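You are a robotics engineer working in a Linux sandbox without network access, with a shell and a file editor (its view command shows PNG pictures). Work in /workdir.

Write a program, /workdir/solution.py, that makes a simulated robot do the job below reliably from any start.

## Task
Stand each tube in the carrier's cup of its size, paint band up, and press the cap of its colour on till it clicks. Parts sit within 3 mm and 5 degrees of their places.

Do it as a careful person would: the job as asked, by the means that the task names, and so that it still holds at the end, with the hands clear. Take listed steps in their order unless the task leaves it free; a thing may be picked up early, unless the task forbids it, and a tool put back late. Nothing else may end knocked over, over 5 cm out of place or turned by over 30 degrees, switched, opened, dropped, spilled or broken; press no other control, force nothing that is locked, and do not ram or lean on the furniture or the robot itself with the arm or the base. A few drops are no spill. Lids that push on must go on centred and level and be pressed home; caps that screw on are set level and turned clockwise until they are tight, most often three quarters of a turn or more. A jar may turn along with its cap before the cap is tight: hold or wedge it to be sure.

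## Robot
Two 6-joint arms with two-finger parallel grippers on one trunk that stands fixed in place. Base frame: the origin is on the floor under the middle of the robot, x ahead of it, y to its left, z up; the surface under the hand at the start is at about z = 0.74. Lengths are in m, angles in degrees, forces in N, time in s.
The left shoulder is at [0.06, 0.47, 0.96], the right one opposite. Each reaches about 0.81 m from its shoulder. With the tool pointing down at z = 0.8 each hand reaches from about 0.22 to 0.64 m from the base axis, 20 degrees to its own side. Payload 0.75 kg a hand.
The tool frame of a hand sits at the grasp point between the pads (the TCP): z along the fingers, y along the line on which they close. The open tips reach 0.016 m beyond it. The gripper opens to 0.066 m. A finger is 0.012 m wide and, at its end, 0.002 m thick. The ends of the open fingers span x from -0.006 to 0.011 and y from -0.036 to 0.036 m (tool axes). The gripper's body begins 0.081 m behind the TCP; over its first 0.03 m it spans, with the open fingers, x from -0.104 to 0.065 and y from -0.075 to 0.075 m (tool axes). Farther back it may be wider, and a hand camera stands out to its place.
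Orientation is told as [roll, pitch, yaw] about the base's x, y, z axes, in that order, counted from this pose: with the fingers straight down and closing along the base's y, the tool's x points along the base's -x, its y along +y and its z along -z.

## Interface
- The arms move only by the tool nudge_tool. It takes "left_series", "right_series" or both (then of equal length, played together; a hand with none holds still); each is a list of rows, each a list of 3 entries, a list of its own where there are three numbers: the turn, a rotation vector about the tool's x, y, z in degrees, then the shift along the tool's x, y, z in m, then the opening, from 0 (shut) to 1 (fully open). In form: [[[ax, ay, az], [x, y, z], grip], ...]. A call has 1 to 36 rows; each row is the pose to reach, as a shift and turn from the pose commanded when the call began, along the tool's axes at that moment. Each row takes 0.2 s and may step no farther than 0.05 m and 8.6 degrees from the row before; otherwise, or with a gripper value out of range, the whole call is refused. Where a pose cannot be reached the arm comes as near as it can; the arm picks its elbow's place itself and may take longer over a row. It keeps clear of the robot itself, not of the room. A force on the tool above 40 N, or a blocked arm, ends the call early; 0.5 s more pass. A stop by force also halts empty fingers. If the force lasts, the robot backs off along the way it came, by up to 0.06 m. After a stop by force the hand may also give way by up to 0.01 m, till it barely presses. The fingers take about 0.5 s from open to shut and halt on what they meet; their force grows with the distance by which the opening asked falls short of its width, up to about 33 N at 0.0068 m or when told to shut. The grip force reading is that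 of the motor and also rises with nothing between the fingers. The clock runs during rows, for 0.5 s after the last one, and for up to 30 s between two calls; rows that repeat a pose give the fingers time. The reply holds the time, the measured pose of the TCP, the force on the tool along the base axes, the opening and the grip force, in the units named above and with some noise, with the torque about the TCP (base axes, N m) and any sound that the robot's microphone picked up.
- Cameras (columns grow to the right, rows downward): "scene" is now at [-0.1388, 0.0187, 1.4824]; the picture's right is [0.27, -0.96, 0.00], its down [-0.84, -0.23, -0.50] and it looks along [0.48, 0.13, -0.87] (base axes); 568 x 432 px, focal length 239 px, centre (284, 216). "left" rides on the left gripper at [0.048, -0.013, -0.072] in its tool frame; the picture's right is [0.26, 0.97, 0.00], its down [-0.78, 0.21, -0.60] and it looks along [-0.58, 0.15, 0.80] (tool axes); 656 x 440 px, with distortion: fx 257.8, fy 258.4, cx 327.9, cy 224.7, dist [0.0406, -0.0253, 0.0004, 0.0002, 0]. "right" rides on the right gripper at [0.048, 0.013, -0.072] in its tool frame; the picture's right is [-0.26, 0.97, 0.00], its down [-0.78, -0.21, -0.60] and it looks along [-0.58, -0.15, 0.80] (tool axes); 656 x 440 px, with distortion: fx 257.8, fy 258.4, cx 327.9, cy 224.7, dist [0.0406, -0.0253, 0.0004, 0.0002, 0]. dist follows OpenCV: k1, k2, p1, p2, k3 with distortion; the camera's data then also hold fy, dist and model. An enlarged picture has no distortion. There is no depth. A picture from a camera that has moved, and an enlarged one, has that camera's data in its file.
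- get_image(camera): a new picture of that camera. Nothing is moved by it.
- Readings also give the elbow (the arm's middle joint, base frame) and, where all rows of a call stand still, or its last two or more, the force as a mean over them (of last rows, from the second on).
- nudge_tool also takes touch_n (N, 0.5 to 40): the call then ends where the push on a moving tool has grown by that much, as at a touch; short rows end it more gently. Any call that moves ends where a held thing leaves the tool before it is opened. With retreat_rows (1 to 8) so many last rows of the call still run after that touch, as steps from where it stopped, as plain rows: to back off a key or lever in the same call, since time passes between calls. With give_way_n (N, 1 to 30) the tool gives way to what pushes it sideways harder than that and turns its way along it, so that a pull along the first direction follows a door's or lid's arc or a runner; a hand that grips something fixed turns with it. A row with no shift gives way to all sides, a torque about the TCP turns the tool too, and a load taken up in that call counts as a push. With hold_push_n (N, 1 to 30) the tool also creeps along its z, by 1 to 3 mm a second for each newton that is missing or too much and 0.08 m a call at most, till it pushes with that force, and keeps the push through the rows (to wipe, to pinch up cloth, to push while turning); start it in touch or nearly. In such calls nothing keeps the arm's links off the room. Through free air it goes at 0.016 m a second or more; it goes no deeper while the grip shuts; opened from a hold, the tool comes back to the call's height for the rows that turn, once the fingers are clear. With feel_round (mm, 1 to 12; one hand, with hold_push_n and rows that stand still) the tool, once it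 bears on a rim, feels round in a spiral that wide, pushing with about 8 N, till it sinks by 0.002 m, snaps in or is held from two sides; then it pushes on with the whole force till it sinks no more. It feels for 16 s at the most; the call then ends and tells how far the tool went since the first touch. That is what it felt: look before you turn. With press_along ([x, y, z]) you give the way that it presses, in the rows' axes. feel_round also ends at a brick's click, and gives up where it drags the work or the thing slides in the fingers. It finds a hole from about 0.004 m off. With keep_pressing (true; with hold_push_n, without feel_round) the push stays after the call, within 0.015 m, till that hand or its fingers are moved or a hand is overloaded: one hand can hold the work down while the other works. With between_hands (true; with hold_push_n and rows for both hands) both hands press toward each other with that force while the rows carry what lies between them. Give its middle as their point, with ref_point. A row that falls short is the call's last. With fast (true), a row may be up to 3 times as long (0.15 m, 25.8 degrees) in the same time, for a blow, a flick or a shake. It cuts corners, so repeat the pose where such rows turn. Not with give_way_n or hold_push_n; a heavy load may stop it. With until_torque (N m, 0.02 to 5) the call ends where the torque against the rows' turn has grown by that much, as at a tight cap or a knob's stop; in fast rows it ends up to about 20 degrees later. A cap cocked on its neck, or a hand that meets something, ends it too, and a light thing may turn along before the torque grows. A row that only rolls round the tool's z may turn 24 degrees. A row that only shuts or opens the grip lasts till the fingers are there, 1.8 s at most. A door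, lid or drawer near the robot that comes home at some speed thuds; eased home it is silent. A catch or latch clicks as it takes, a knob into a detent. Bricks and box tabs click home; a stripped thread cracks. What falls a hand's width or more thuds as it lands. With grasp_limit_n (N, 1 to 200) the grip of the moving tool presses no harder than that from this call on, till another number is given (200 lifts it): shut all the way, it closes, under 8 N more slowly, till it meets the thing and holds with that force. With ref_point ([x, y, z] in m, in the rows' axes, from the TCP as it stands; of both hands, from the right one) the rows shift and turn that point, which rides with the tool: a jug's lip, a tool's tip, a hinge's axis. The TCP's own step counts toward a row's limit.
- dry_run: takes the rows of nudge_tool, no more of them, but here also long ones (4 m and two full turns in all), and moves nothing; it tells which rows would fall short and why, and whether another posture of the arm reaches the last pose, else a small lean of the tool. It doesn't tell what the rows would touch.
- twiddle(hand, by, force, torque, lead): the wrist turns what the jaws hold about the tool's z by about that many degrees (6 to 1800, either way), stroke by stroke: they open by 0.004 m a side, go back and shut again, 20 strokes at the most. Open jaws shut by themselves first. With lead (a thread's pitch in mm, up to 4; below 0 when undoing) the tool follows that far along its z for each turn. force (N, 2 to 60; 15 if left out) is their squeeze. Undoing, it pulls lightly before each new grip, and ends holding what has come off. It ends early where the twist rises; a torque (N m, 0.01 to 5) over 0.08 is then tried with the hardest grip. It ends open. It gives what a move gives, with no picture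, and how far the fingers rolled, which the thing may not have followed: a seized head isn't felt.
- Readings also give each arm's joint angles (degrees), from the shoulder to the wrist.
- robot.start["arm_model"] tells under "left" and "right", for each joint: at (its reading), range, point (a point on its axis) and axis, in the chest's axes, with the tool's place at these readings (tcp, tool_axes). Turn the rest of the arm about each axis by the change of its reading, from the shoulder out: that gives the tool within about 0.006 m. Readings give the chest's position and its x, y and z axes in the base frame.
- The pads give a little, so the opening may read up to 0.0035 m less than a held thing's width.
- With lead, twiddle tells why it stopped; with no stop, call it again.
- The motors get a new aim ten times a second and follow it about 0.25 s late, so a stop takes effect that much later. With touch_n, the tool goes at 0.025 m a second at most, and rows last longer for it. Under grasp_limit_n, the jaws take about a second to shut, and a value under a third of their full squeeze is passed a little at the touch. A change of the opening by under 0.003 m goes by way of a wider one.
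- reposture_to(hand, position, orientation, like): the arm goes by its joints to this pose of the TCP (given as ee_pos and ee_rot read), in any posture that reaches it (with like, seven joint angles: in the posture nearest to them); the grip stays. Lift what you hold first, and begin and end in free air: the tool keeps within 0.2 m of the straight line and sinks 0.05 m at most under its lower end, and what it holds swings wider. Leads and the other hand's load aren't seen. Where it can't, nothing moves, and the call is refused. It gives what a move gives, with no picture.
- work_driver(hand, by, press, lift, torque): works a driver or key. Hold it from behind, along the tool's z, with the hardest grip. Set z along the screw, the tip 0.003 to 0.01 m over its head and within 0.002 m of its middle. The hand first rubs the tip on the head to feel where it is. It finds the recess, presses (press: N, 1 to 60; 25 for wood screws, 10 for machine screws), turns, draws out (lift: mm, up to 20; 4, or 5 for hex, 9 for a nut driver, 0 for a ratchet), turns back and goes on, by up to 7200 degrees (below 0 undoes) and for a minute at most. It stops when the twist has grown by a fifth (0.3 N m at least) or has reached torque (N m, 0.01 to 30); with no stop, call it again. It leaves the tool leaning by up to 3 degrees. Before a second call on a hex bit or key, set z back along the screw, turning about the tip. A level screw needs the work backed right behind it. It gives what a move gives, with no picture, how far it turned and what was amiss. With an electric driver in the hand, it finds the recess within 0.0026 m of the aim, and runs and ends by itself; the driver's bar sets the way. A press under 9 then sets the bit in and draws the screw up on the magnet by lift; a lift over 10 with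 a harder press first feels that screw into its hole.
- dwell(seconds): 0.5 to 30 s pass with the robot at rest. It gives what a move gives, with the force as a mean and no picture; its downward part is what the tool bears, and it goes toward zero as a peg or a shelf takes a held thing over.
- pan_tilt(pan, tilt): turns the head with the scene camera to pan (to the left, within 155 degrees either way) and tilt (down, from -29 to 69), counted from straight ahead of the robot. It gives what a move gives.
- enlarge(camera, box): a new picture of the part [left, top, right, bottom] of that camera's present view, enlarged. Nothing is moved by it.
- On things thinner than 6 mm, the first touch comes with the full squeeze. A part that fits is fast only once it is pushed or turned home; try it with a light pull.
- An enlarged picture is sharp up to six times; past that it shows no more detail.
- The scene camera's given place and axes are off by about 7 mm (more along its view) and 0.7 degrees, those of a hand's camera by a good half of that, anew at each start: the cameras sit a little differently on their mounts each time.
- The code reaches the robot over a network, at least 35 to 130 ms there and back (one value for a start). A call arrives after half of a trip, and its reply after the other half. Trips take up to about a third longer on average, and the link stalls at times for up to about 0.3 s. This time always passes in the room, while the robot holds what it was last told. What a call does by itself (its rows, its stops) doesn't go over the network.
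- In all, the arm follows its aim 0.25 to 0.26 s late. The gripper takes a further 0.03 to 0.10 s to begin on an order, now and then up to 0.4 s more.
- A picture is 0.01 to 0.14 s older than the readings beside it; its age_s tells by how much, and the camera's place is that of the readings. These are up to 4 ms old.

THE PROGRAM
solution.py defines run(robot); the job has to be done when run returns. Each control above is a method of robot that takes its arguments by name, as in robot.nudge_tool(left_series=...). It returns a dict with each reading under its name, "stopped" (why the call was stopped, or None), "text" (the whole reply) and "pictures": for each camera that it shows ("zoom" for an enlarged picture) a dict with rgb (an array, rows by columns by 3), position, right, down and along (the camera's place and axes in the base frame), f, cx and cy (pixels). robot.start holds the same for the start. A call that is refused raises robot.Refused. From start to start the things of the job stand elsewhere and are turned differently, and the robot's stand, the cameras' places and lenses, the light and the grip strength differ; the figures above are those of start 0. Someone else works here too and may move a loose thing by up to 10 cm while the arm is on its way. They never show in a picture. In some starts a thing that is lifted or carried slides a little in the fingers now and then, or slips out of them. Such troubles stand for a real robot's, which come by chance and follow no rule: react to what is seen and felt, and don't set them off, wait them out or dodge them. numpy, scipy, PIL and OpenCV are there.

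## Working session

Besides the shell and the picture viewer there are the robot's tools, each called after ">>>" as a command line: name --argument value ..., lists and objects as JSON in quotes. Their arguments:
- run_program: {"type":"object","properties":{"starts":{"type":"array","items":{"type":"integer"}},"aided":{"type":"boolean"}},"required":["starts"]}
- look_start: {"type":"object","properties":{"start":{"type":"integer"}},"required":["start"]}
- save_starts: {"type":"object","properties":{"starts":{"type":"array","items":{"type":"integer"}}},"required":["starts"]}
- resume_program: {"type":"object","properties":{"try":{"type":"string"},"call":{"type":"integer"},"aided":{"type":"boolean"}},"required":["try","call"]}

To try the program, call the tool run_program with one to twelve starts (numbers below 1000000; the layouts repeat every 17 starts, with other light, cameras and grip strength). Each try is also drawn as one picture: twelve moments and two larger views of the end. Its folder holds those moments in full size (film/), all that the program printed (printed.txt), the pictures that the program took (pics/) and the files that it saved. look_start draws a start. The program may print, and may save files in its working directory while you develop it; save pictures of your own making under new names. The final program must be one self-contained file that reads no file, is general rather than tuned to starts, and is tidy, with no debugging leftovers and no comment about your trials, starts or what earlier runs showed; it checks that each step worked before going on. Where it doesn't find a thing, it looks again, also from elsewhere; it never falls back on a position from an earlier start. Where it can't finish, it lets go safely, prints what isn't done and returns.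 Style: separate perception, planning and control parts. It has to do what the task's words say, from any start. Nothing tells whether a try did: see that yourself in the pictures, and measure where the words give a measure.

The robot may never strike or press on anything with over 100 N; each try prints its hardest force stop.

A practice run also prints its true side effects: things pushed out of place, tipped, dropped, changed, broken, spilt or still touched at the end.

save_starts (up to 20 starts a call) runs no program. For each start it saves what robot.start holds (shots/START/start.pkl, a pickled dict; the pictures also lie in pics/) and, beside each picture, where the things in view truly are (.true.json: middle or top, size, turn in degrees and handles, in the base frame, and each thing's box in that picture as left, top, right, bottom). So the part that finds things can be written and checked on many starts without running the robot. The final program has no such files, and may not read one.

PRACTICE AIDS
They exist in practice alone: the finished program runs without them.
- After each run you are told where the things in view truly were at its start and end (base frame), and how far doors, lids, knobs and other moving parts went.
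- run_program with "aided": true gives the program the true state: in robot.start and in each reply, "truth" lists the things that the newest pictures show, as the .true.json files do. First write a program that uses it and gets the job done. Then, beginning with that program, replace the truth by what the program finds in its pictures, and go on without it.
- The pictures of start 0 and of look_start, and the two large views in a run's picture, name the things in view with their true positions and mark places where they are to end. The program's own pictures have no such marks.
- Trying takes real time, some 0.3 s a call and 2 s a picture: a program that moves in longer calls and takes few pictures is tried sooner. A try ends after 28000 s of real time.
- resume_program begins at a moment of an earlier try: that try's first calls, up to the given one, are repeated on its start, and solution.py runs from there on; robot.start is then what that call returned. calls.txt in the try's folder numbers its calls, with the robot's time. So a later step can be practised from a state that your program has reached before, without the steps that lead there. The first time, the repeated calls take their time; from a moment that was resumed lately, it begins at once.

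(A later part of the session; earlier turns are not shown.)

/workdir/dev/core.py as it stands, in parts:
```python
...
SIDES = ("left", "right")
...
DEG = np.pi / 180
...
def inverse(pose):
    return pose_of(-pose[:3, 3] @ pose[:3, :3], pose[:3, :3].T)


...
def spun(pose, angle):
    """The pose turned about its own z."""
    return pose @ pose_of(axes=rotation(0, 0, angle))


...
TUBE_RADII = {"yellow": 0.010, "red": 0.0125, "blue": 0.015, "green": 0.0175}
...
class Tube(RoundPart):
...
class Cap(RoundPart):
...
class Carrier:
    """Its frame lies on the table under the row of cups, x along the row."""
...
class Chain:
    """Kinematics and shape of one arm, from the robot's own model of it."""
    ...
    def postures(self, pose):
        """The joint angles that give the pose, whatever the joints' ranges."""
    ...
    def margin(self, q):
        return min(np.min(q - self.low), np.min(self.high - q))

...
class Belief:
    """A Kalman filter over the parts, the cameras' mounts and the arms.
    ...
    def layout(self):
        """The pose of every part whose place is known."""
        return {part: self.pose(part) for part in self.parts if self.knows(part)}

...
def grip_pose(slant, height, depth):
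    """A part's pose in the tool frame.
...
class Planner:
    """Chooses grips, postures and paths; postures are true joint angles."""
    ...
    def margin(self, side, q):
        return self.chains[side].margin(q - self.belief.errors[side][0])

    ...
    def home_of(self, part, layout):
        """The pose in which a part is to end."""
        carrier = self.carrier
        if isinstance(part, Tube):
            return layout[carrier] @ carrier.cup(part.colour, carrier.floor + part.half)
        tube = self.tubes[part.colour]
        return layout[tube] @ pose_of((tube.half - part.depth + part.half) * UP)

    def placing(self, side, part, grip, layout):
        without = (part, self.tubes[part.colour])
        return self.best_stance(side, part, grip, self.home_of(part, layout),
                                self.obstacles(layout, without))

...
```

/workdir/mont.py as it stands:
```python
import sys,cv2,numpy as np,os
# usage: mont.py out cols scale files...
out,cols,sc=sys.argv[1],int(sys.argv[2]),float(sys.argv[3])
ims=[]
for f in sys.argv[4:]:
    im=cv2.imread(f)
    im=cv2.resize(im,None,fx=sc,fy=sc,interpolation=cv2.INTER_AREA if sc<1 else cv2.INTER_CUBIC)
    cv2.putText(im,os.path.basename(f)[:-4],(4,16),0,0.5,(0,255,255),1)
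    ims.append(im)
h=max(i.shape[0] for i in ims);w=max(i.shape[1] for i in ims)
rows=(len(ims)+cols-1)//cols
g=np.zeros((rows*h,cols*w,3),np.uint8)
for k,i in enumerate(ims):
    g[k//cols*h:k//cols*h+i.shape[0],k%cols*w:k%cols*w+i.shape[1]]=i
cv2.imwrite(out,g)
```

```bash
cd /workdir/dev; cat src/g_skills.py src/h_job.py; cat dbg.py off.py replay.py
```

```text
class Skills:
    """Moves guided by sight: picking a part, fitting it and letting it go."""

    SLIDE = spreads(0.5, 0.05, 0.5, 0.1, 0.8, 0.1)
    GRASP = spreads(1.5, 0.3, 1.5, 0.6, 2, 0.6)
    PLAY = spreads(0.5, 0.5, 0.3, 0.7, 0.7, 0)
    HOVER_GAPS = (0.022, 0.014, 0.009, 0.006, 0.0045, 0.0035, 0.0025)
    ALIGNED = {Tube: 0.0009, Cap: 0.0007}
    TRIES = 5

    def __init__(self, rig, eyes, planner):
        self.rig, self.eyes, self.planner = rig, eyes, planner
        self.arms, self.belief = rig.arms, eyes.belief

    # Moving

    def travel(self, side, posture):
        self.arms[side].travel(self.planner.route(side, posture))
        self.allow_slide(side, 4)

    def park(self, side):
        posture = self.planner.parked(side)
        if np.max(np.abs(posture - self.belief.true_joints(side))) > 6 * DEG:
            self.travel(side, posture)

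    def posture_for(self, side, tool, near):
        posture = self.planner.follow(side, near, tool)
        if posture is None or np.max(np.abs(posture - near)) > 50 * DEG:
            raise Setback("the %s arm can't reach there" % side)
        return posture

    def bring(self, side, tool):
        self.arms[side].step(self.posture_for(side, tool, self.belief.true_joints(side)))

    def shift(self, side, way):
        start, count = self.belief.pose(side), int(length(way) / 0.031) + 1
        for share in np.arange(1, count + 1) / count:
            self.bring(side, shifted(start, share * way))

    def steer(self, side, part, goal):
        """One step that takes the held part toward a pose."""
        goal = turned_like(goal, self.belief.pose(part))
        self.bring(side, goal @ inverse(self.belief.local[part]))

    def allow_slide(self, side, scale=1):
        held = self.belief.held_by(side)
        if held:
            self.belief.doubt(held, scale ** 2 * self.SLIDE)

    def observe(self, side, parts, helpers=(), focus=None):
        """Look with the hand's camera and, enlarged, with the helping ones."""
        results = [self.eyes.look(side, parts)]
        results += [self.eyes.look(camera, parts, focus) for camera in helpers]
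        for part in parts:
            if not any(result[part] == FOUND for result in results):
                raise Setback("the %s isn't where it was" % part.name)

    # Gripping

    def holds(self, side, part):
        return -0.005 < self.arms[side].width - 2 * part.radius < 0.002

    def check_hold(self, side, part):
        if not self.holds(side, part):
            raise Setback("the %s hand doesn't hold the %s" % (side, part.name))

    def grasp(self, part, stance, way_out):
        """Come in against the way out, looking as the hand nears, and shut."""
        side, hand = stance.side, self.belief.chains[stance.side].pose(stance.q)

        def tool(distance):
            pose = turned_like(self.belief.pose(part), hand @ stance.grip)
            return shifted(pose @ inverse(stance.grip), distance * way_out)

        self.arms[side].set_fingers(opening_for(part))
        self.travel(side, self.posture_for(side, tool(Planner.LIFT), stance.q))
        for distance in (0.038, 0.014, 0):
            self.observe(side, [part])
            self.bring(side, tool(distance))
        self.arms[side].set_fingers(0)
        self.check_hold(side, part)

    def take_hold(self, side, part):
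        """Note that a part now rides in a hand, centred between its fingers."""
        hand = self.belief.pose(side)
        local = inverse(hand) @ self.belief.pose(part)
        local = righted(local, unit(local[:3, 2] * (1, 0, 1)))
        local[1, 3] = 0
        self.belief.hang(part, side, hand @ local, self.GRASP)

    def pick(self, part, stance):
        side = stance.side
        self.park(OTHER[side])
        self.grasp(part, stance, UP)
        self.take_hold(side, part)
        self.shift(side, Planner.LIFT * UP)
        self.check_hold(side, part)
        self.allow_slide(side, 2)
        self.observe(side, [part])

    def hand_over(self, giver, tube, grip):
        taker = OTHER[giver]
        giving, taking = self.planner.meeting(tube, giver, grip)
        self.park(taker)
        self.travel(giver, giving.q)
        self.check_hold(giver, tube)
        self.observe(giver, [tube])
        self.grasp(tube, taking, -self.belief.chains[taker].pose(taking.q)[:3, 2])
        self.take_hold(taker, tube)
        self.arms[giver].set_fingers(opening_for(tube))
        self.shift(giver, -Planner.LIFT * self.belief.pose(giver)[:3, 2])
        self.allow_slide(taker, 2)
        self.observe(taker, [tube])

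    def set_down(self, cap, stance):
        side = stance.side
        tool = self.belief.chains[side].pose(stance.q)
        rest = tool @ stance.grip
        self.park(OTHER[side])
        self.travel(side, self.posture_for(side, shifted(tool, Planner.LIFT * UP), stance.q))
        for height in (0.03, 0.008, 0.001):
            self.observe(side, [cap])
            self.steer(side, cap, shifted(rest, height * UP))
        self.let_go(side, cap, None, rest, spreads(3, 3, 0.3, 0.3, 0.3, 0))

    def let_go(self, side, part, parent, pose, covariance):
        self.arms[side].set_fingers(opening_for(part))
        self.belief.hang(part, parent, pose, covariance)
        self.shift(side, Planner.LIFT * UP)

    def back_off(self, side):
        """After a setback: stop pushing, see what the hand holds and draw it clear."""
        arm, held = self.arms[side], self.belief.held_by(side)
        if arm.aim is None:
            arm.relax()
        if held and not self.holds(side, held):
            self.belief.forget(held)
        if not self.belief.held_by(side) and arm.opening == 0:
            arm.set_fingers(min(arm.width + 0.02, FULL_OPENING))
        if self.planner.travel_gap(side)(self.belief.true_joints(side)) < 0.015:
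            level = self.belief.pose(side)[2, 3] > TABLE + 0.2
            self.shift(side, Planner.LIFT * (-self.belief.pose(side)[:3, 2] if level else UP))

    # Fitting a tube into its cup or a cap onto its tube

    def mate_of(self, part):
        return self.planner.carrier if isinstance(part, Tube) else self.planner.tubes[part.colour]

    def home(self, part, gap=None):
        """The part's home, or its pose with its lower end so far above the mouth."""
        home = self.planner.home_of(part, self.belief.layout())
        return home if gap is None else home @ pose_of((part.depth + gap) * UP)

    def offset(self, part):
        """How far the part's lower end is beside the mouth, and above it."""
        end = carry(inverse(self.home(part, 0)) @ self.belief.pose(part), -part.half * UP)
        return length(end[:2]), end[2] + part.half

    def mouth_points(self, part):
        mouth = carry(self.home(part, 0), -part.half * UP)
        return box_around(mouth, np.array([part.radius + 0.005, part.radius + 0.005, 0.02]))

    def take_places(self, part, stance):
        """Carry the part over its home and call the other hand to watch.

        Returns a function that looks at the part and its mate from all sides.
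        """
        side, other = stance.side, OTHER[stance.side]
        parts = [self.mate_of(part), part]
        self.park(other)
        tool = self.belief.chains[side].pose(stance.q)
        above = shifted(tool, (part.depth + 0.035) * UP)
        self.travel(side, self.posture_for(side, above, stance.q))
        post = self.planner.watching(other, self.mouth_points(part), stance.q)
        if post is not None:
            self.travel(other, post)
        helpers = ["scene"] if post is None else [other, "scene"]

        def watch():
            self.check_hold(side, part)
            self.allow_slide(side)
            centre = self.mouth_points(part).mean(axis=0)
            self.observe(side, parts, helpers, box_around(centre, np.array([0.04, 0.04, 0.085])))

        return watch

    def hover(self, side, part, watch):
        """Come down in steps until the part hangs just over the mouth."""
        def aligned(scale):
            beside, above = self.offset(part)
            return beside < scale * self.ALIGNED[type(part)] and above < 0.007

        for gap in self.HOVER_GAPS:
            self.steer(side, part, self.home(part, gap))
            if gap in (self.HOVER_GAPS[1], self.HOVER_GAPS[-1]) or aligned(1):
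                watch()
                if aligned(1.2):
                    return True
        return aligned(1.6)

    def enter(self, side, part, watch):
        """Lower the part into or over its mate; false if it doesn't follow."""
        for gap in (-0.002, -0.006):
            self.steer(side, part, self.home(part, gap))
        self.allow_slide(side, 3)
        watch()
        beside, above = self.offset(part)
        if beside > 0.0022 or above > -0.003:
            return False
        count = int(part.depth / 0.008) + 1
        for gap in np.linspace(-0.006, 0.002 - part.depth, count + 1)[1:]:
            self.steer(side, part, self.home(part, gap))
        self.allow_slide(side, 3)
        watch()
        return self.offset(part)[1] < 0.007 - part.depth

    def mate(self, part, stance):
        side, watch = stance.side, self.take_places(part, stance)
        watch()
        for _ in range(self.TRIES):
            if self.hover(side, part, watch) and self.enter(side, part, watch):
                return
            self.shift(side, (0.028 - self.offset(part)[1]) * UP)
            self.allow_slide(side, 3)
            watch()
        raise Setback("the %s won't go home" % part.name)

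    def stand(self, tube, stance):
        self.mate(tube, stance)
        self.let_go(stance.side, tube, self.planner.carrier, self.home(tube), self.PLAY)

    def press_on(self, cap, stance):
        """Seat a cap and press it; tells whether it clicked."""
        arm, tube, clicks = self.arms[stance.side], self.mate_of(cap), self.rig.clicks
        self.mate(cap, stance)
        for force in (12, 16, 20):
            if self.rig.clicks == clicks:
                arm.press_down(force)
        arm.relax()
        self.belief.doubt(tube, self.PLAY)
        self.let_go(stance.side, cap, tube, self.home(cap), spreads(0.2, 0.2, 0.7, 0.5, 0.5, 0))
        return self.rig.clicks > clicks
# --------------------------------------------------------------------------
# The job
# --------------------------------------------------------------------------

class Job:
    HEAD_POSES = ((0, 50), (14, 55), (-14, 45))
    MOST_STEPS, MOST_FAILURES = 60, 9

    def __init__(self, robot):
        self.carrier = Carrier()
        self.tubes = {colour: Tube(colour) for colour in TUBE_RADII}
        self.caps = {colour: Cap(colour) for colour in TUBE_RADII}
        self.parts = [self.carrier, *self.caps.values(), *self.tubes.values()]
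        self.belief = Belief({side: Chain(side, robot.start) for side in SIDES}, self.parts)
        self.rig = Rig(robot, self.belief)
        self.arms = self.rig.arms
        self.eyes = Eyes(self.rig, self.belief)
        self.planner = Planner(self.belief, self.carrier, self.tubes, self.caps)
        self.clicked, self.failures = {}, Counter()
        self.skills = Skills(self.rig, self.eyes, self.planner)

    def survey(self):
        for side in SIDES:
            self.skills.park(side)
        for pan, tilt in self.HEAD_POSES:
            self.rig.move("pan_tilt", pan=pan, tilt=tilt)
            self.eyes.take("scene")
            survey = Survey(self.eyes)
            lost = [part for part in self.parts if self.belief.parent.get(part) not in SIDES
                    and not survey.confirm(part) and not survey.search(part)]
            if not lost:
                break

    def note_rack(self):
        """Tubes that lie above the table rest on two rails, which stay."""
        for tube in self.tubes.values():
            if self.belief.knows(tube):
                pose = self.belief.pose(tube)
                across = unit(np.cross(pose[:3, 2], UP))
                for along in (-0.04, 0.04):
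                    centre = carry(pose, along * UP)
                    self.belief.fixtures.append(np.r_[centre[:2], TABLE + 0.018, across, 0.04, 0.009])

    def calibrate(self, side):
        """Learn an arm's errors from seeing the parts in several postures."""
        layout, shoulder = self.belief.layout(), self.belief.chains[side].shoulder
        nearest = sorted((pose[:3, 3] for pose in layout.values()), key=lambda p: length(p - shoulder))
        target = (np.mean(nearest[:4], axis=0) + layout[self.carrier][:3, 3]) / 2
        for posture in self.planner.calibration_postures(side, target):
            self.skills.travel(side, posture)
            self.eyes.look(side, self.parts)
        self.skills.park(side)

    def done(self, part):
        if isinstance(part, Tube):
            return self.belief.parent.get(part) is self.carrier
        return self.belief.parent.get(part) is self.tubes[part.colour]

    def next_part(self):
        """What is in a hand comes first, then each tube and its cap in turn.

        A part that keeps failing is left for later, and in the end given up.
        """
        for side in SIDES:
            if self.belief.held_by(side):
                return self.belief.held_by(side)
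        due = [self.caps[colour] if self.done(self.tubes[colour]) else self.tubes[colour]
               for colour in self.order]
        due = [part for part in due if not self.done(part) and self.belief.knows(part)
               and self.failures[part] < self.MOST_FAILURES]
        return min(due, key=lambda part: self.failures[part] // 3, default=None)

    def advance(self, part):
        """Take a part one step nearer to its home."""
        planner, skills, layout = self.planner, self.skills, self.belief.layout()
        side, grip = self.belief.parent[part], self.belief.local[part]
        if side not in SIDES:
            stance = planner.best_picking(part, layout)
            if stance.cost == np.inf:
                raise Setback("no hand can take the %s to its place" % part.name)
            return skills.pick(part, stance)
        stance = planner.placing(side, part, grip, layout)
        if stance.cost > planner.EASY:
            detour = planner.passing_on(part, layout)(side, grip)
            if detour.cost < stance.cost:
                if isinstance(part, Tube):
                    return skills.hand_over(side, part, detour.grip)
                return skills.set_down(part, detour)
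        if stance.cost == np.inf:
            raise Setback("the %s hand can't place the %s as it holds it" % (side, part.name))
        if isinstance(part, Tube):
            return skills.stand(part, stance)
        self.clicked[part] = skills.press_on(part, stance)

    def recover(self):
        for side in SIDES:
            self.planner.avoid(side)
            self.skills.back_off(side)
        self.survey()

    def work(self):
        self.survey()
        for side in SIDES:
            self.calibrate(side)
        self.note_rack()
        self.order = self.planner.order(list(TUBE_RADII))
        self.loop()

    def loop(self):
        for _ in range(self.MOST_STEPS):
            part = self.next_part()
            try:
                if part is None:
                    self.survey()
                    if self.next_part() is None:
                        break
                else:
                    self.advance(part)
            except Setback as setback:
                self.note(setback)
                self.failures[part] += 1
                self.recover()
        print(self.clicked.values())

    def note(self, setback):
        print("Setback:", setback)


def run(robot):
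    Job(robot).work()


# ======================= practice-only instrumentation =======================
import pickle, time, traceback, copy, os
np.set_printoptions(precision=2, suppress=True, linewidth=200)
OUT = open('out.txt', 'w')
DBG = dict(n=0, real=0, truth={}, looks=[], calls=[], job=None, pics=0)
def say(*a): print(*a, file=OUT, flush=True)
def truth_pose(part):
    t = DBG['truth'].get(part.name)
    if t is None: return None
    c = np.array(t['centre'], float)
    if isinstance(part, Carrier):
        R = rotation(0, 0, t['yaw'] * DEG)
        return pose_of(np.r_[c[:2], TABLE] + R @ (0, 0.006, 0), R)
    return pose_of(c)
def note_truth(reply):
    for t in reply.get('truth', []) or []:
        n = t['name']
        if n == 'tube carrier': n = 'carrier'
        elif n.endswith('banded tube'): n = n.split()[0] + ' tube'
        elif n == 'end cap':
            n = {26: 'yellow', 31: 'red', 36: 'blue', 41: 'green'}.get(int(round(t['size'][0] * 1000)), '?') + ' cap'
        else: continue
        old = DBG['truth'].get(n)
        job = DBG['job']
        if old and job and length(np.array(old['centre']) - t['centre']) > 0.012:
            part = [p for p in job.parts if p.name == n]
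            if part and job.belief.parent.get(part[0]) not in SIDES: say('   ## MOVED', DBG['n'], n, old['centre'], '->', t['centre'], t['yaw'], t['tilt'])
        DBG['truth'][n] = t
def err(belief, part):
    T = truth_pose(part)
    if T is None or not belief.knows(part): return ''
    return 'err %s tilt %s/%.1f' % ((belief.pose(part)[:3, 3] - T[:3, 3]) * 1000, DBG['truth'][part.name]['tilt'], lean_of(belief.pose(part)) / DEG)
def wrap(cls, name, before=None, after=None):
    f = getattr(cls, name)
    def g(self, *a, **k):
        if before: before(self, *a, **k)
        r = f(self, *a, **k)
        if after: after(self, r, *a, **k)
        return r
    setattr(cls, name, g)
def _call(self, r, name, **k):
    DBG['n'] += 1; DBG['real'] += 1
    note_truth(r)
    DBG['force'] = {s: r[s + '_contact_force'] for s in SIDES if s + '_contact_force' in r} or DBG.get('force')
    DBG['calls'].append(dict(n=DBG['n'], name=name, kw=k, r={a: b for a, b in r.items() if a not in ('pictures', 'text')}))
    if r.get('stopped'): say('   ## STOP', DBG['n'], name, r['stopped'])
    if r.get('heard'): say('   ## heard', DBG['n'], r['heard'])
wrap(Rig, 'call', after=_call)
def _admit(self, view, camera, picture):
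    view.n = DBG['n']; view.meta = {a: b for a, b in picture.items() if a != 'rgb'}
wrap(Eyes, 'admit', after=_admit)
def _sight_before(self, view, part, leeway=None):
    DBG['snap'] = pickle.dumps(self.belief.__dict__) if False else None
def overlay(eyes, view, part, s):
    if not hasattr(view, 'canvas'): view.canvas = np.ascontiguousarray(view.rgb[:, :, ::-1].astype(np.uint8))
    fit = OutlineFit(view, part, eyes.hider(view, part)); tr = fit.trace(s.pose)
    if not tr.count: return
    off, found = fit.find_edges(tr, 1.5 * max(1.0, np.median(tr.scale) / 4000))
    for p, o, f, sc in zip(tr.pixels, off, found, tr.scale):
        cv2.circle(view.canvas, tuple(int(v) for v in p * 16), 14, (0, 255, 0) if f and abs(o) < 1.7 * np.hypot(.45, .00015 * sc) else (255, 0, 255), -1, cv2.LINE_AA, 4)
    os.makedirs('ov', exist_ok=True); cv2.imwrite('ov/%03d_%s.jpg' % (view.n, view.node[1]), view.canvas, [1, 92])
    return tr.count
def _sight(self, s, view, part, leeway=None):
    DBG['last'] = (view, part, s, leeway is not None)
    if DBG.get('infind') and s is not None and not self.convincing(s):
        say('      poor', view.n, view.node[1], part.name, 'seen %.2f share %.2f surprise %.1f' % (s.seen, s.share, s.surprise))
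wrap(Eyes, 'sight', after=_sight)
def _find_before(self, view, part):
    DBG['infind'] = True
    b = self.belief
    DBG['looks'].append(dict(n=view.n, camera=view.node[1], meta=view.meta, part=part.name, joints=copy.deepcopy(b.joints), openings=dict(b.openings),
        errors=copy.deepcopy(b.errors), expect=b.expect(part, view.node), cam=b.pose(view.node), layout={p.name: T for p, T in b.layout().items()},
        parents={p.name: getattr(b.parent[p], 'name', b.parent[p]) for p in b.layout()}, truth=copy.deepcopy(DBG['truth'])))
    DBG['prev'] = b.expect(part, view.node)[0]
def _find(self, r, view, part):
    DBG['infind'] = False
    _, _, s, wide = DBG['last']; DBG['looks'][-1].update(result=r, sighting=None if s is None else tuple(s))
    if s is None: return
    cnt = overlay(self, view, part, s)
    d = (self.belief.pose(view.node)[:3, :3] @ (s.pose[:3, 3] - DBG['prev'][:3, 3])) * 1000
    say('    ', view.n, view.node[1], part.name, r + (' WIDE' if wide else ''), 'n', cnt, 'share %.2f sur %.1f' % (s.share, s.surprise), 'innov', d, err(self.belief, part))
wrap(Eyes, 'find', _find_before, _find)
def _search(self, r, part):
    say('   search', part.name, r, self.belief.pose(part)[:3, 3] * 1000 if r else '', err(self.belief, part))
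    if r: self.confirm(part)
wrap(Survey, 'search', after=_search)
def _init(self, r, robot):
    DBG['job'] = self; DBG['start'] = robot.start; note_truth(robot.start)
wrap(Job, '__init__', after=_init)
def arm_report(b):
    for s in SIDES:
        sd = np.sqrt(np.diag(b.covariance))
        say('  ', s, 'off', b.errors[s][0] / DEG, 'sd', sd[b.block[s]][:6] / DEG, 'flex', b.errors[s][1] / DEG)
        if s in b.mounts:
            say('      mount', to_twist(inverse(b.mounts[s]) @ b.local['camera', s]) * np.r_[[1000] * 3, [1 / DEG] * 3], 'sd', sd[b.block['camera', s]] * np.r_[[1000] * 3, [1 / DEG] * 3])
def short(x):
    return getattr(x, 'name', None) or (x if isinstance(x, (str, int, float, Exception)) else '')
for _cls in (Job, Skills):
  for _name in [n for n, f in vars(_cls).items() if callable(f) and not isinstance(f, staticmethod) and not n.startswith('_') and n not in QUIET]:
    def _b(self, *a, _name=_name, **k):
        say('%d [%.0fs cpu %.0f] %s' % (DBG['n'], time.time() - DBG['t0'], time.process_time(), _name), *[short(x) for x in a])
    wrap(_cls, _name, before=_b)
def _observed(self, r, side, parts, helpers=(), focus=None):
    if len(parts) == 2 and self.belief.parent.get(parts[1]) == side:
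        part = parts[1]; b = self.belief
        end = carry(b.pose(part), -part.half * UP) - carry(self.home(part, 0), -part.half * UP)
        sd = np.sqrt(np.diag(b.expect(part, parts[0])[1]))[:3] * 1000
        say('   => offset', end * 1000, 'sd', sd, 'lean %.1f' % (lean_of(b.pose(part)) / DEG), 'local', b.local[part][:3, 3] * 1000, 'slant %.1f' % (np.arccos(-b.local[part][2, 2]) / DEG), 'F', DBG['force'][side], 'w %.1f' % (self.arms[side].width * 1000))
wrap(Skills, 'observe', after=_observed)
def _brought(self, r, side, tool):
    now = self.belief.pose(side)
    say('      step', DBG['n'], 'miss', (now[:3, 3] - tool[:3, 3]) * 1000, 'turn', tool[:3, :3] @ to_twist(inverse(tool) @ now)[3:] / DEG, 'F', DBG['force'][side])
wrap(Skills, 'bring', after=_brought)
wrap(Job, 'calibrate', after=lambda self, r, side: arm_report(self.belief))
def node_name(n): return getattr(n, 'name', n)
def dump_state(job, *a):
    b = job.belief; os.makedirs('st', exist_ok=True)
    S = dict(start={k: v for k, v in DBG['start'].items()} if not DBG.get('dumped') else None,
        belief={k: getattr(b, k) for k in ('joints', 'openings', 'errors', 'mounts', 'fixtures', 'covariance')},
        parent={node_name(k): node_name(v) for k, v in b.parent.items()}, local={node_name(k): v for k, v in b.local.items()},
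        arms={s: {k: getattr(a, k) for k in ('q', 'aim', 'width', 'trims', 'opening')} for s, a in job.arms.items()},
        order=getattr(job, 'order', None), truth=DBG['truth'], n=DBG['n'], real=DBG['real'], clicked={p.name: v for p, v in job.clicked.items()} if isinstance(job.clicked, dict) else [p.name for p in job.clicked])
    DBG['dumped'] = True
    pickle.dump(S, open('st/%04d.pkl' % DBG['real'], 'wb'))
wrap(Job, 'advance', before=dump_state); wrap(Job, 'recover', before=dump_state)
def _note(self, r, setback):
    DBG['setbacks'] = DBG.get('setbacks', 0) + 1
    if DBG['setbacks'] > DBG.get('limit', 7): raise SystemExit('too many setbacks (practice limit)')
wrap(Job, 'note', after=_note)
EXTRA
_run = run
def run(robot):
    DBG['t0'] = time.time()
    try:
        _run(robot)
    except BaseException:
        say(traceback.format_exc()); raise
    finally:
        say('end', DBG['n'], 'calls', round(time.time() - DBG['t0']), 's')
        if DBG['job']: arm_report(DBG['job'].belief)
        pickle.dump(dict(looks=DBG['looks'], calls=DBG['calls']), open('log.pkl', 'wb'))
"""offline helpers: a belief from the truth of a saved start"""
import pickle,json,time
from core import *
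np.set_printoptions(precision=2, suppress=True, linewidth=200)
def setup(i):
    start=pickle.load(open(f'/workdir/shots/{i}/start.pkl','rb'))
    things=json.load(open(f'/workdir/shots/{i}/pics/000_scene.true.json'))['things']
    carrier=Carrier(); tubes={c:Tube(c) for c in TUBE_RADII}; caps={c:Cap(c) for c in TUBE_RADII}
    parts=[carrier,*caps.values(),*tubes.values()]
    b=Belief({s:Chain(s,start) for s in SIDES},parts)
    for s in SIDES: b.joints[s]=np.delete(start[s+'_joint angles'],2)*DEG
    for t in things:
        c=np.array(t['centre'],float)
        if t['name']=='tube carrier':
            R=rotation(0,0,t['yaw']*DEG); b.hang(carrier,None,pose_of(np.r_[c[:2],TABLE]+R@(0,0.006,0),R),spreads(1,1,1,1,1,1))
        elif t['name']=='end cap':
            col={26:'yellow',31:'red',36:'blue',41:'green'}[int(round(t['size'][0]*1000))]
            b.hang(caps[col],None,pose_of(c),spreads(1,1,1,1,1,1))
        elif 'banded' in t['name']:
            col=t['name'].split()[0]
            b.hang(tubes[col],None,lying(c,np.pi if col=='yellow' else 0),spreads(1,1,1,1,1,1))
    pl=Planner(b,carrier,tubes,caps)
    for tube in tubes.values():
        pose=b.pose(tube); across=unit(np.cross(pose[:3,2],UP))
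        for along in (-0.04,0.04):
            centre=carry(pose,along*UP); b.fixtures.append(np.r_[centre[:2],TABLE+0.018,across,0.04,0.009])
    for s in SIDES: b.joints[s]=pl.parked(s)
    return b,pl
import pickle,glob,json
from core import *
from PIL import Image
np.set_printoptions(precision=2, suppress=True, linewidth=220)
PARTS={p.name:p for p in [Carrier()]+[Tube(c) for c in TUBE_RADII]+[Cap(c) for c in TUBE_RADII]}
def looks(run):
    L=pickle.load(open(run+'/log.pkl','rb'))
    metas={f[:-5]:json.load(open(f)) for f in glob.glob(run+'/pics/*.json') if 'true' not in f}
    for lk in L['looks']:
        m=lk['meta']
        for f,mm in metas.items():
            if all(np.allclose(mm[k],m[k]) for k in ('position','along','f','cx','cy','age_s') if k in m and k in mm):
                lk['file']=f+'.png'; break
    return L['looks']
_v={}
def view_of(lk):
    if lk['file'] not in _v:
        if len(_v)>20: _v.clear()
        _v[lk['file']]=View(lk['camera'],dict(lk['meta'],rgb=np.array(Image.open(lk['file']).convert('RGB'))))
    return _v[lk['file']]
class Fake:
    def __init__(s,lk,start):
        s.lk=lk; s.chains={d:Chain(d,start) for d in SIDES}
    def pose(s,node): return s.lk['cam']
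    def layout(s): return {PARTS[n]:T for n,T in s.lk['layout'].items()}
    def arm_balls(s,side):
        q=s.lk['joints'][side]; e=s.lk['errors'][side]
        return np.vstack(s.chains[side].balls(q+e[0]+e[2]+e[1]*s.chains[side].torques(q,0),s.lk['openings'][side]))
def hider(lk,part,start):
    e=Eyes.__new__(Eyes); e.belief=Fake(lk,start); return e.hider(view_of(lk),part)
def start_of(i): return pickle.load(open(f'/workdir/shots/{i%17}/start.pkl','rb'))
```

View /workdir/start0/pics/000_scene.png

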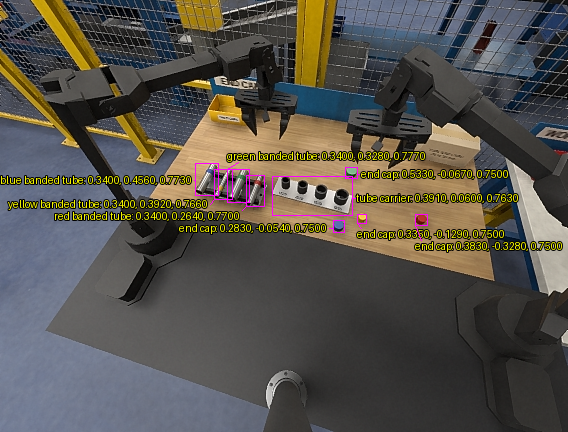

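```bash
cd /workdir/runs/017_start11; ls; ls st film; grep -vE "^     [0-9]+ (left|right|scene) .* found n|  step " out.txt | cut -c1-170 | grep -vE "=> offset" | head -150
```

```text
calls.txt
film
film.png
log.pkl
out.txt
ov
pics
printed.txt
solution.py
st
film:
00_0s.png
01_34s.png
02_70s.png
03_104s.png
04_129s.png
05_180s.png
06_248s.png
07_342s.png
08_449s.png
09_527s.png
10_616s.png
11_648s.png

st:
0098.pkl
0106.pkl
0114.pkl
0122.pkl
0140.pkl
0168.pkl
0213.pkl
0242.pkl
0289.pkl
0310.pkl
0339.pkl
0388.pkl
0414.pkl
0432.pkl
0448.pkl
0461.pkl
0477.pkl
0551.pkl
0575.pkl
0604.pkl
0652.pkl
0679.pkl
0725.pkl
0738.pkl
0744.pkl
0 [0s cpu 0] work
0 [0s cpu 0] survey
   search carrier True [ 645.79 -176.27  739.99] err [  2.69 -10.27  -0.01] tilt 0/0.0
   search yellow cap True [489.21 -39.39 750.3 ] err [ 5.21 -7.39  0.3 ] tilt 0/0.0
   search red cap True [ 478.37 -327.25  750.29] err [-0.63 -7.25  0.29] tilt 0/0.0
   search blue cap True [325.05 -79.44 750.3 ] err [ 4.05 -3.44  0.3 ] tilt 0/0.0
   search green cap True [ 301.66 -258.26  750.3 ] err [ 0.66 -4.26  0.3 ] tilt 0/0.0
   search yellow tube True [461.12 392.2  754.74] err [ 21.12   0.2  -11.26] tilt 90/90.3
   search red tube True [455.3  260.52 762.97] err [15.3  -3.48 -7.03] tilt 90/90.4
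   search blue tube True [461.07 456.11 763.46] err [21.07  0.11 -9.54] tilt 90/89.4
   search green tube True [457.93 326.17 768.15] err [17.93 -1.83 -8.85] tilt 90/89.5
18 [17s cpu 6] calibrate left
   left off [-0.22  0.12  0.08  1.76 -1.78 -0.16] sd [0.2  0.45 0.46 0.15 0.15 0.46] flex [ 0.   -0.05  0.01  0.06  0.12  0.  ]
      mount [-2.22  0.93 10.75  0.42 -0.16 -0.09] sd [0.7  0.78 1.24 0.13 0.26 0.33]
   right off [0. 0. 0. 0. 0. 0.] sd [0.7 0.8 0.8 1.5 1.5 2.5] flex [0. 0. 0. 0. 0. 0.]
      mount [0. 0. 0. 0. 0. 0.] sd [4.  4.  4.  0.4 0.4 0.4]
58 [40s cpu 8] calibrate right
   left off [-0.14 -0.19  0.26  1.75 -1.86 -0.17] sd [0.14 0.43 0.45 0.15 0.15 0.45] flex [ 0.   -0.03  0.03  0.02  0.12  0.  ]
      mount [-1.6   1.06 10.75  0.4  -0.18 -0.11] sd [0.65 0.73 1.1  0.12 0.26 0.33]
   right off [-0.5  -0.26  0.11 -0.71  0.69 -2.13] sd [0.14 0.4  0.39 0.14 0.14 0.45] flex [0.   0.03 0.02 0.21 0.05 0.  ]
      mount [ 0.6  -0.42 -1.71  0.23 -0.38 -0.35] sd [0.69 0.57 0.88 0.12 0.25 0.32]
98 [63s cpu 9] note_rack
98 [66s cpu 11] loop
98 [66s cpu 11] advance yellow tube
98 [66s cpu 11] note no hand can take the yellow tube to its place
98 [66s cpu 11] recover
98 [66s cpu 11] back_off left
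98 [66s cpu 11] back_off right
98 [66s cpu 11] survey
106 [70s cpu 12] advance yellow tube
106 [71s cpu 12] note no hand can take the yellow tube to its place
106 [71s cpu 12] recover
106 [71s cpu 12] back_off left
106 [71s cpu 12] back_off right
106 [71s cpu 12] survey
114 [75s cpu 12] advance yellow tube
114 [75s cpu 12] note no hand can take the yellow tube to its place
114 [75s cpu 12] recover
114 [75s cpu 12] back_off left
114 [75s cpu 12] back_off right
114 [75s cpu 12] survey
122 [79s cpu 12] advance red tube
122 [80s cpu 13] pick red tube 
122 [80s cpu 13] grasp red tube  
140 [94s cpu 13] advance red tube
140 [94s cpu 13] hand_over left red tube 
147 [102s cpu 13] grasp red tube  
168 [122s cpu 14] advance red tube
168 [122s cpu 14] stand red tube 
168 [122s cpu 14] mate red tube 
168 [122s cpu 14] take_places red tube 
182 [135s cpu 14] hover right red tube 
195 [144s cpu 15] enter right red tube 
      poor 199 right carrier seen 0.04 share 0.43 surprise 3.8
     199 right carrier hidden n 23 share 0.43 sur 3.8 innov [-1.77 -0.11 -1.57] err [ 0.77 -8.33  0.34] tilt 0/0.1
210 [154s cpu 15] let_go right red tube carrier  
213 [156s cpu 15] advance red cap
213 [156s cpu 16] pick red cap 
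216 [158s cpu 16] grasp red cap  
242 [174s cpu 16] advance red cap
242 [174s cpu 16] press_on red cap 
242 [174s cpu 16] mate red cap 
242 [174s cpu 16] take_places red cap 
256 [186s cpu 17] hover right red cap 
271 [198s cpu 17] enter right red cap 
   ## heard 285 snap
286 [211s cpu 18] let_go right red cap red tube  
289 [213s cpu 18] advance blue tube
289 [213s cpu 18] pick blue tube 
293 [215s cpu 18] grasp blue tube  
310 [226s cpu 19] advance blue tube
310 [226s cpu 19] hand_over left blue tube 
318 [233s cpu 19] grasp blue tube  
339 [250s cpu 19] advance blue tube
339 [250s cpu 19] stand blue tube 
339 [250s cpu 19] mate blue tube 
339 [250s cpu 19] take_places blue tube 
358 [270s cpu 20] hover right blue tube 
      poor 362 right carrier seen 0.05 share 0.46 surprise 0.9
     362 right carrier hidden n 24 share 0.46 sur 0.9 innov [-0.51 -0.49 -0.7 ] err [ 1.45 -8.17  0.4 ] tilt 0/0.1
370 [282s cpu 21] enter right blue tube 
      poor 383 right carrier seen 0.13 share 0.49 surprise 2.1
     383 right carrier hidden n 69 share 0.49 sur 2.1 innov [-0.93 -0.58 -1.64] err [ 1.33 -8.    0.42] tilt 0/0.1
385 [299s cpu 21] let_go right blue tube carrier  
388 [301s cpu 21] advance blue cap
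388 [301s cpu 22] pick blue cap 
392 [305s cpu 22] grasp blue cap  
414 [322s cpu 22] advance blue cap
414 [322s cpu 22] press_on blue cap 
414 [322s cpu 22] mate blue cap 
414 [322s cpu 22] take_places blue cap 
      poor 430 right blue cap seen 0.72 share 0.53 surprise 2.3
      poor 430 right blue cap seen 0.62 share 0.13 surprise 2.9
     430 right blue cap missing WIDE n 46 share 0.13 sur 2.9 innov [ 10.3    5.36 -16.87] err [ 1.08 -8.59  1.09] tilt 1/0.1
      poor 431 left blue cap seen 0.46 share 0.47 surprise 1.0
      poor 431 left blue cap seen 0.53 share 0.51 surprise 1.2
     431 left blue cap missing WIDE n 39 share 0.51 sur 1.2 innov [ 0.38  0.53 -0.48] err [ 0.94 -8.17  0.89] tilt 1/0.1
432 [345s cpu 23] note the blue cap isn't where it was
432 [345s cpu 23] recover
432 [345s cpu 23] back_off left
432 [345s cpu 23] back_off right
432 [345s cpu 23] survey
448 [362s cpu 24] advance blue cap
448 [362s cpu 24] press_on blue cap 
448 [362s cpu 24] mate blue cap 
448 [362s cpu 24] take_places blue cap 
      poor 459 right blue cap seen 0.73 share 0.51 surprise 1.8
      poor 459 right blue cap seen 0.72 share 0.53 surprise 0.7
     459 right blue cap missing WIDE n 53 share 0.53 sur 0.7 innov [ 0.85  0.77 -1.02] err [ 1.09 -7.82  0.54] tilt 1/0.4
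      poor 460 left blue cap seen 0.38 share 0.50 surprise 0.8
461 [377s cpu 24] note the blue cap isn't where it was
461 [377s cpu 24] recover
461 [377s cpu 24] back_off left
461 [377s cpu 24] back_off right
461 [377s cpu 24] survey
477 [394s cpu 25] advance blue cap
477 [394s cpu 25] press_on blue cap 
477 [394s cpu 25] mate blue cap 
477 [394s cpu 25] take_places blue cap 
      poor 488 left blue cap seen 0.51 share 0.41 surprise 0.8
      poor 488 left blue cap seen 0.59 share 0.40 surprise 0.8
     488 left blue cap missing WIDE n 43 share 0.40 sur 0.8 innov [ 0.24  0.32 -5.35] err [ 1.1  -6.94  1.06] tilt 2/0.4
489 [407s cpu 25] hover right blue cap 
504 [422s cpu 26] enter right blue cap 
      poor 514 left blue cap seen 0.52 share 0.39 surprise 0.7
      poor 514 left blue cap seen 0.58 share 0.24 surprise 1.3
     514 left blue cap missing WIDE n 42 share 0.24 sur 1.3 innov [ 0.41  0.31 -6.71] err [ 1.54 -6.75  0.82] tilt 2/0.6
515 [433s cpu 26] hover right blue cap 
533 [449s cpu 27] enter right blue cap 
   ## heard 547 snap
548 [467s cpu 27] let_go right blue cap blue tube  
551 [469s cpu 27] advance green tube
551 [470s cpu 28] pick green tube 
554 [472s cpu 28] grasp green tube  
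575 [488s cpu 28] advance green tube
575 [488s cpu 29] hand_over left green tube 
582 [495s cpu 29] grasp green tube  
604 [516s cpu 29] advance green tube
604 [516s cpu 29] stand green tube 
604 [516s cpu 29] mate green tube 
604 [516s cpu 29] take_places green tube 
621 [531s cpu 30] hover right green tube 
634 [541s cpu 31] enter right green tube 
649 [554s cpu 31] let_go right green tube carrier  
652 [556s cpu 31] advance green cap
652 [556s cpu 32] pick green cap 
655 [558s cpu 32] grasp green cap  
679 [575s cpu 32] advance green cap
679 [575s cpu 32] press_on green cap 
679 [575s cpu 32] mate green cap 
```

```bash
cd /workdir/dev; cat > ld.py <<'E'
"""load a state dump into a belief and planner"""
import pickle,glob
from core import *
np.set_printoptions(precision=2, suppress=True, linewidth=200)
def load(run,n):
    run='/workdir/runs/'+run
    first=pickle.load(open(sorted(glob.glob(run+'/st/*.pkl'))[0],'rb'))
    S=pickle.load(open(run+'/st/%04d.pkl'%n,'rb')); start=first['start']
    carrier=Carrier(); tubes={c:Tube(c) for c in TUBE_RADII}; caps={c:Cap(c) for c in TUBE_RADII}
    parts=[carrier,*caps.values(),*tubes.values()]; N={p.name:p for p in parts}
    b=Belief({s:Chain(s,start) for s in SIDES},parts)
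    for k,v in S['belief'].items(): setattr(b,k,v)
    b.parent={N.get(k,k):N.get(v,v) for k,v in S['parent'].items()}
    b.local={N.get(k,k):v for k,v in S['local'].items()}
    return b,Planner(b,carrier,tubes,caps),S
E
cat > t12.py <<'E'
from ld import *
b,pl,S=load('017_start11',98)
L=b.layout(); t=pl.tubes['yellow']
for p,T in L.items(): print(p.name,T[:3,3]*1000)
for s in SIDES: print(s,b.chains[s].shoulder,b.chains[s].upper,b.chains[s].fore,b.chains[s].hand,b.errors[s][0]/DEG)
home=pl.home_of(t,L); print(home)
for h in (0.017,0.026,0.035,0.045):
  for sl in (50,58,65,72,80,90):
    g=grip_pose(sl*DEG,h,0.002)
    best=None
    for a in np.arange(0,360,5)*DEG:
        for q in b.chains['right'].postures(spun(home,a)@inverse(g)):
            m=pl.margin('right',q)/DEG
            if m>-5 and abs(q[4])>10*DEG and (best is None or m>best[0]): best=(m,q/DEG,a/DEG)
    st=pl.placing('right',t,g,L)
    print(h,sl,best,st.cost)
E
python3 t12.py; cat /workdir/shots/11/pics/000_scene.true.json | python3 -c "
import json,sys
for t in json.load(sys.stdin)['things']: print(t['name'],t['centre'],t.get('yaw'),t['size'])"
```

```text
tube carrier [0.643, -0.16, 0.763] -179.0 [0.29, 0.084, 0.046]
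yellow banded tube [0.44, 0.392, 0.766] -90.0 [0.02, 0.02, 0.13]
red banded tube [0.44, 0.264, 0.77] -90.0 [0.025, 0.025, 0.13]
blue banded tube [0.44, 0.456, 0.773] -90.0 [0.03, 0.03, 0.13]
green banded tube [0.44, 0.328, 0.777] -90.0 [0.035, 0.035, 0.13]
end cap [0.484, -0.032, 0.75] -176.0 [0.026, 0.026, 0.021]
end cap [0.479, -0.32, 0.75] -9.0 [0.031, 0.031, 0.021]
end cap [0.321, -0.076, 0.75] -63.0 [0.036, 0.036, 0.021]
end cap [0.301, -0.254, 0.75] 77.0 [0.041, 0.041, 0.021]Traceback (most recent call last):
  File "/workdir/dev/t12.py", line 2, in <module>
    b,pl,S=load('017_start11',98)
           ~~~~^^^^^^^^^^^^^^^^^^
  File "/workdir/dev/ld.py", line 11, in load
    b=Belief({s:Chain(s,start) for s in SIDES},parts)
                ~~~~~^^^^^^^^^
  File "/workdir/dev/core.py", line 342, in __init__
    model = start["arm_model"][side]
            ~~~~~^^^^^^^^^^^^^
TypeError: 'NoneType' object is not subscriptable
```

```bash
cd /workdir/dev; python3 - <<'E'
import pickle,glob
for f in sorted(glob.glob('/workdir/runs/017_start11/st/*.pkl'))[:4]+sorted(glob.glob('/workdir/runs/017_start10/st/*.pkl'))[:2]:
    S=pickle.load(open(f,'rb')); print(f,S['start'] is not None,S['n'])
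E
sed -i "s/start=dict.*//; s/S = dict(start={k: v for k, v in DBG\['start'\].items()} if not DBG.get('dumped') else None,/S = dict(start={k: (v if k != 'pictures' else {c: {a: b for a, b in p.items() if a != 'rgb'} for c, p in v.items()}) for k, v in DBG['start'].items()},/" dbg.py; grep -n "S = dict" dbg.py
sed -i "s/start=first\['start'\]/start=S['start'] or pickle.load(open('\/workdir\/shots\/%d\/start.pkl'%(int(run.split('start')[-1])%17),'rb'))/" ld.py; python3 t12.py
```

```text
/workdir/runs/017_start11/st/0098.pkl False 98
/workdir/runs/017_start11/st/0106.pkl False 106
/workdir/runs/017_start11/st/0114.pkl False 114
/workdir/runs/017_start11/st/0122.pkl False 122
/workdir/runs/017_start10/st/0098.pkl True 98
/workdir/runs/017_start10/st/0120.pkl False 120
120:    S = dict(start={k: (v if k != 'pictures' else {c: {a: b for a, b in p.items() if a != 'rgb'} for c, p in v.items()}) for k, v in DBG['start'].items()},
carrier [ 643.5  -174.43  740.26]
yellow cap [485.97 -38.33 750.19]
red cap [ 476.73 -327.33  750.22]
blue cap [321.56 -79.76 750.18]
green cap [ 299.17 -259.32  750.25]
yellow tube [454.07 394.07 755.95]
red tube [446.11 260.62 767.96]
blue tube [449.46 455.07 769.84]
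green tube [447.5  325.75 774.01]
left [0.06 0.47 0.96] 0.30588625336879716 0.3000011333311926 0.19965072000871922 [-0.14 -0.19  0.26  1.75 -1.86 -0.17]
right [ 0.06 -0.47  0.96] 0.3058747129136372 0.3000477795285278 0.19974388601406554 [-0.5  -0.26  0.11 -0.71  0.69 -2.13]
[[-1.   -0.    0.    0.75]
 [ 0.   -1.   -0.   -0.17]
 [ 0.   -0.    1.    0.81]
 [ 0.    0.    0.    1.  ]]
0.017 50 (np.float64(0.789914046211111), array([22.74, 68.95, 30.74,  3.3 , 30.43, -4.2 ]), np.float64(205.0)) inf
0.017 58 (np.float64(5.334467912763321), array([22.68, 64.4 , 44.41,  8.21, 13.4 , -9.13]), np.float64(205.0)) 2.282558136339644
0.017 65 (np.float64(5.7237630029580115), array([ 25.82,  64.01,  49.61, -79.53,  10.04,  84.08]), np.float64(195.0)) 2.5189525958696715
0.017 72 (np.float64(5.8602149570713555), array([  22.6 ,   63.88,   54.75,  168.2 ,   10.78, -169.07]), np.float64(205.0)) 2.5266712998642378
0.017 80 (np.float64(3.8174642505004504), array([ 22.57,  65.92,  56.39,  -6.03, -22.36,   5.22]), np.float64(205.0)) 3.666157086026655
0.017 90 (np.float64(-0.5965115003188806), array([ 22.56,  70.33,  54.69,  -4.07, -35.04,   3.37]), np.float64(205.0)) inf
0.026 50 (np.float64(1.5961281539629142), array([22.74, 68.14, 30.62,  3.22, 31.35, -4.1 ]), np.float64(205.0)) inf
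0.026 58 (np.float64(6.301983701238461), array([22.68, 63.43, 44.57,  7.75, 14.19, -8.66]), np.float64(205.0)) 1.8751089925172726
0.026 65 (np.float64(6.789375067626195), array([ 25.81,  62.95,  49.94, -75.54,  10.2 ,  80.02]), np.float64(195.0)) 2.1114446532755062
0.026 72 (np.float64(7.013133698865359), array([ 22.6 ,  62.72,  55.24, -12.57, -10.13,  11.7 ]), np.float64(205.0)) 2.154772799212362
0.026 80 (np.float64(5.068697526557853), array([ 22.57,  64.67,  57.08,  -6.18, -21.8 ,   5.38]), np.float64(205.0)) 2.301245825809816
0.026 90 (np.float64(0.7883856008990308), array([ 22.56,  68.95,  55.68,  -4.11, -34.65,   3.42]), np.float64(205.0)) inf
0.035 50 (np.float64(2.325446922913158), array([22.74, 67.41, 30.35,  3.13, 32.35, -4.  ]), np.float64(205.0)) 3.7759663769699436
0.035 58 (np.float64(7.224322823074079), array([22.68, 62.51, 44.64,  7.33, 15.04, -8.22]), np.float64(205.0)) 1.5362697658184388
0.035 65 (np.float64(7.815678655550926), array([ 25.81,  61.92,  50.2 , -71.46,  10.42,  75.87]), np.float64(195.0)) 1.7647785398852207
0.035 72 (np.float64(7.735984584553992), array([  20.9 ,   62.  ,   54.82,  134.69,   12.08, -138.09]), np.float64(210.0)) 1.8570921957479563
0.035 80 (np.float64(6.2859181542735625), array([ 22.57,  63.45,  57.69,  -6.35, -21.2 ,   5.56]), np.float64(205.0)) 1.6359575399575226
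0.035 90 (np.float64(2.135736123756697), array([ 22.56,  67.6 ,  56.58,  -4.16, -34.2 ,   3.48]), np.float64(205.0)) inf
0.045 50 (np.float64(3.0411947237404875), array([22.74, 66.7 , 29.86,  3.03, 33.55, -3.88]), np.float64(205.0)) 4.134107422326029
0.045 58 (np.float64(8.195932064498374), array([22.68, 61.54, 44.61,  6.88, 16.04, -7.76]), np.float64(205.0)) 1.2307965584064733
0.045 65 (np.float64(8.910185457463289), array([ 25.81,  60.83,  50.38, -66.9 ,  10.74,  71.24]), np.float64(195.0)) 1.4432789354926525
0.045 72 (np.float64(8.937513012176046), array([  20.9 ,   60.8 ,   55.2 ,  131.8 ,   11.52, -135.15]), np.float64(210.0)) 1.5995878898831484
0.045 80 (np.float64(7.599410301423044), array([ 22.57,  62.14,  58.28,  -6.57, -20.48,   5.79]), np.float64(205.0)) 1.233912533228177
0.045 90 (np.float64(3.59086594238501), array([ 22.56,  66.15,  57.49,  -4.22, -33.65,   3.55]), np.float64(205.0)) 2.9418304601075986
```

```bash
cd /workdir/runs/017_start11; grep -E "yellow tube|red tube" out.txt | head -40 | cut -c1-170; ls ov | head -30
```

```text
   search yellow tube True [461.12 392.2  754.74] err [ 21.12   0.2  -11.26] tilt 90/90.3
     13 scene yellow tube found n 212 share 0.79 sur 0.3 innov [ 0.59  0.4  -0.75] err [ 21.28   0.37 -11.53] tilt 90/90.4
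   search red tube True [455.3  260.52 762.97] err [15.3  -3.48 -7.03] tilt 90/90.4
     13 scene red tube found n 236 share 0.86 sur 0.3 innov [-0.61 -0.28  0.76] err [14.89 -3.71 -6.47] tilt 90/90.5
     37 left red tube found n 148 share 0.87 sur 3.9 innov [-6.05 -0.5   8.28] err [ 7.25 -3.72 -2.09] tilt 90/90.5
     55 left red tube found n 70 share 0.83 sur 0.5 innov [ 0.02 -0.38 -0.22] err [ 7.77 -3.05 -3.44] tilt 90/90.4
     95 right red tube found n 204 share 0.90 sur 2.6 innov [-1.86 -0.31  0.8 ] err [ 6.35 -3.39 -2.21] tilt 90/90.3
98 [66s cpu 11] advance yellow tube
98 [66s cpu 11] note no hand can take the yellow tube to its place
     106 scene yellow tube found n 212 share 0.80 sur 0.2 innov [ 0.16  0.12 -0.22] err [14.13  2.02 -9.99] tilt 90/90.4
     106 scene red tube found n 236 share 0.88 sur 1.0 innov [ 0.17  0.13 -0.33] err [ 6.14 -3.37 -2.03] tilt 90/90.3
106 [70s cpu 12] advance yellow tube
106 [71s cpu 12] note no hand can take the yellow tube to its place
     114 scene yellow tube found n 212 share 0.80 sur 0.2 innov [-0.11 -0.07  0.13] err [13.93  1.99 -9.76] tilt 90/90.4
     114 scene red tube found n 236 share 0.88 sur 0.7 innov [ 0.11  0.08 -0.21] err [ 6.16 -3.31 -2.09] tilt 90/90.4
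114 [75s cpu 12] advance yellow tube
114 [75s cpu 12] note no hand can take the yellow tube to its place
     122 scene yellow tube found n 212 share 0.79 sur 0.1 innov [ 0.01  0.02 -0.02] err [13.89  2.02 -9.72] tilt 90/90.4
     122 scene red tube found n 236 share 0.88 sur 0.5 innov [ 0.08  0.05 -0.13] err [ 6.19 -3.27 -2.12] tilt 90/90.4
122 [79s cpu 12] advance red tube
122 [80s cpu 13] pick red tube 
122 [80s cpu 13] grasp red tube  
     128 left red tube found n 200 share 0.88 sur 1.8 innov [-1.83 -0.72  0.95] err [ 6.04 -3.92 -1.81] tilt 90/90.4
     131 left red tube found n 200 share 0.86 sur 1.5 innov [-0.26  0.04  0.59] err [ 5.9  -4.07 -1.62] tilt 90/90.3
     134 left red tube found n 185 share 0.88 sur 1.7 innov [-0.19  0.37  0.36] err [ 5.69 -4.06 -1.44] tilt 90/90.3
     140 left red tube found n 107 share 0.94 sur 0.5 innov [-0.09  0.21  0.42] err [ 5.09 -4.22 -0.63] tilt 90/89.8
140 [94s cpu 13] advance red tube
140 [94s cpu 13] hand_over left red tube 
     147 left red tube found n 106 share 0.89 sur 0.1 innov [ 0.12 -0.46  0.24] err [ 2.43 -3.67 -0.22] tilt 0/0.1
147 [102s cpu 13] grasp red tube  
     155 right red tube found n 132 share 0.85 sur 2.1 innov [-1.22 -3.22 -1.9 ] err [ 1.96 -5.12 -0.46] tilt 0/0.1
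     158 right red tube found n 135 share 0.83 sur 0.9 innov [ 0.07 -0.62 -0.18] err [ 1.97 -5.33  0.06] tilt 0/0.1
     161 right red tube found n 131 share 0.90 sur 0.7 innov [-0.1  -0.07  0.15] err [ 3.11 -5.13  0.33] tilt 0/0.2
     168 right red tube found n 101 share 0.81 sur 0.7 innov [-0.22  0.62  0.04] err [ 3.59 -4.48  0.06] tilt 0/0.2
168 [122s cpu 14] advance red tube
168 [122s cpu 14] stand red tube 
168 [122s cpu 14] mate red tube 
168 [122s cpu 14] take_places red tube 
     180 right red tube found n 100 share 0.84 sur 2.9 innov [-1.04  0.12  0.12] err [ 0.86 -8.77  0.11] tilt 0/0.8
     181 left red tube found n 81 share 1.00 sur 0.9 innov [0.78 0.7  1.22] err [ 1.06 -7.98  1.31] tilt 0/0.5
012_scene.jpg
013_scene.jpg
014_scene.jpg
015_scene.jpg
017_scene.jpg
024_left.jpg
029_left.jpg
037_left.jpg
047_left.jpg
055_left.jpg
063_right.jpg
067_right.jpg
075_right.jpg
086_right.jpg
095_right.jpg
102_scene.jpg
103_scene.jpg
104_scene.jpg
105_scene.jpg
106_scene.jpg
110_scene.jpg
111_scene.jpg
112_scene.jpg
113_scene.jpg
114_scene.jpg
118_scene.jpg
119_scene.jpg
120_scene.jpg
121_scene.jpg
122_scene.jpg
```

```bash
cd /workdir/runs/017_start11; python3 /workdir/mont.py /workdir/v/a.png 2 1.3 ov/459_right.jpg ov/431_left.jpg ov/488_left.jpg ov/514_left.jpg
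```

```text
(no output)
```

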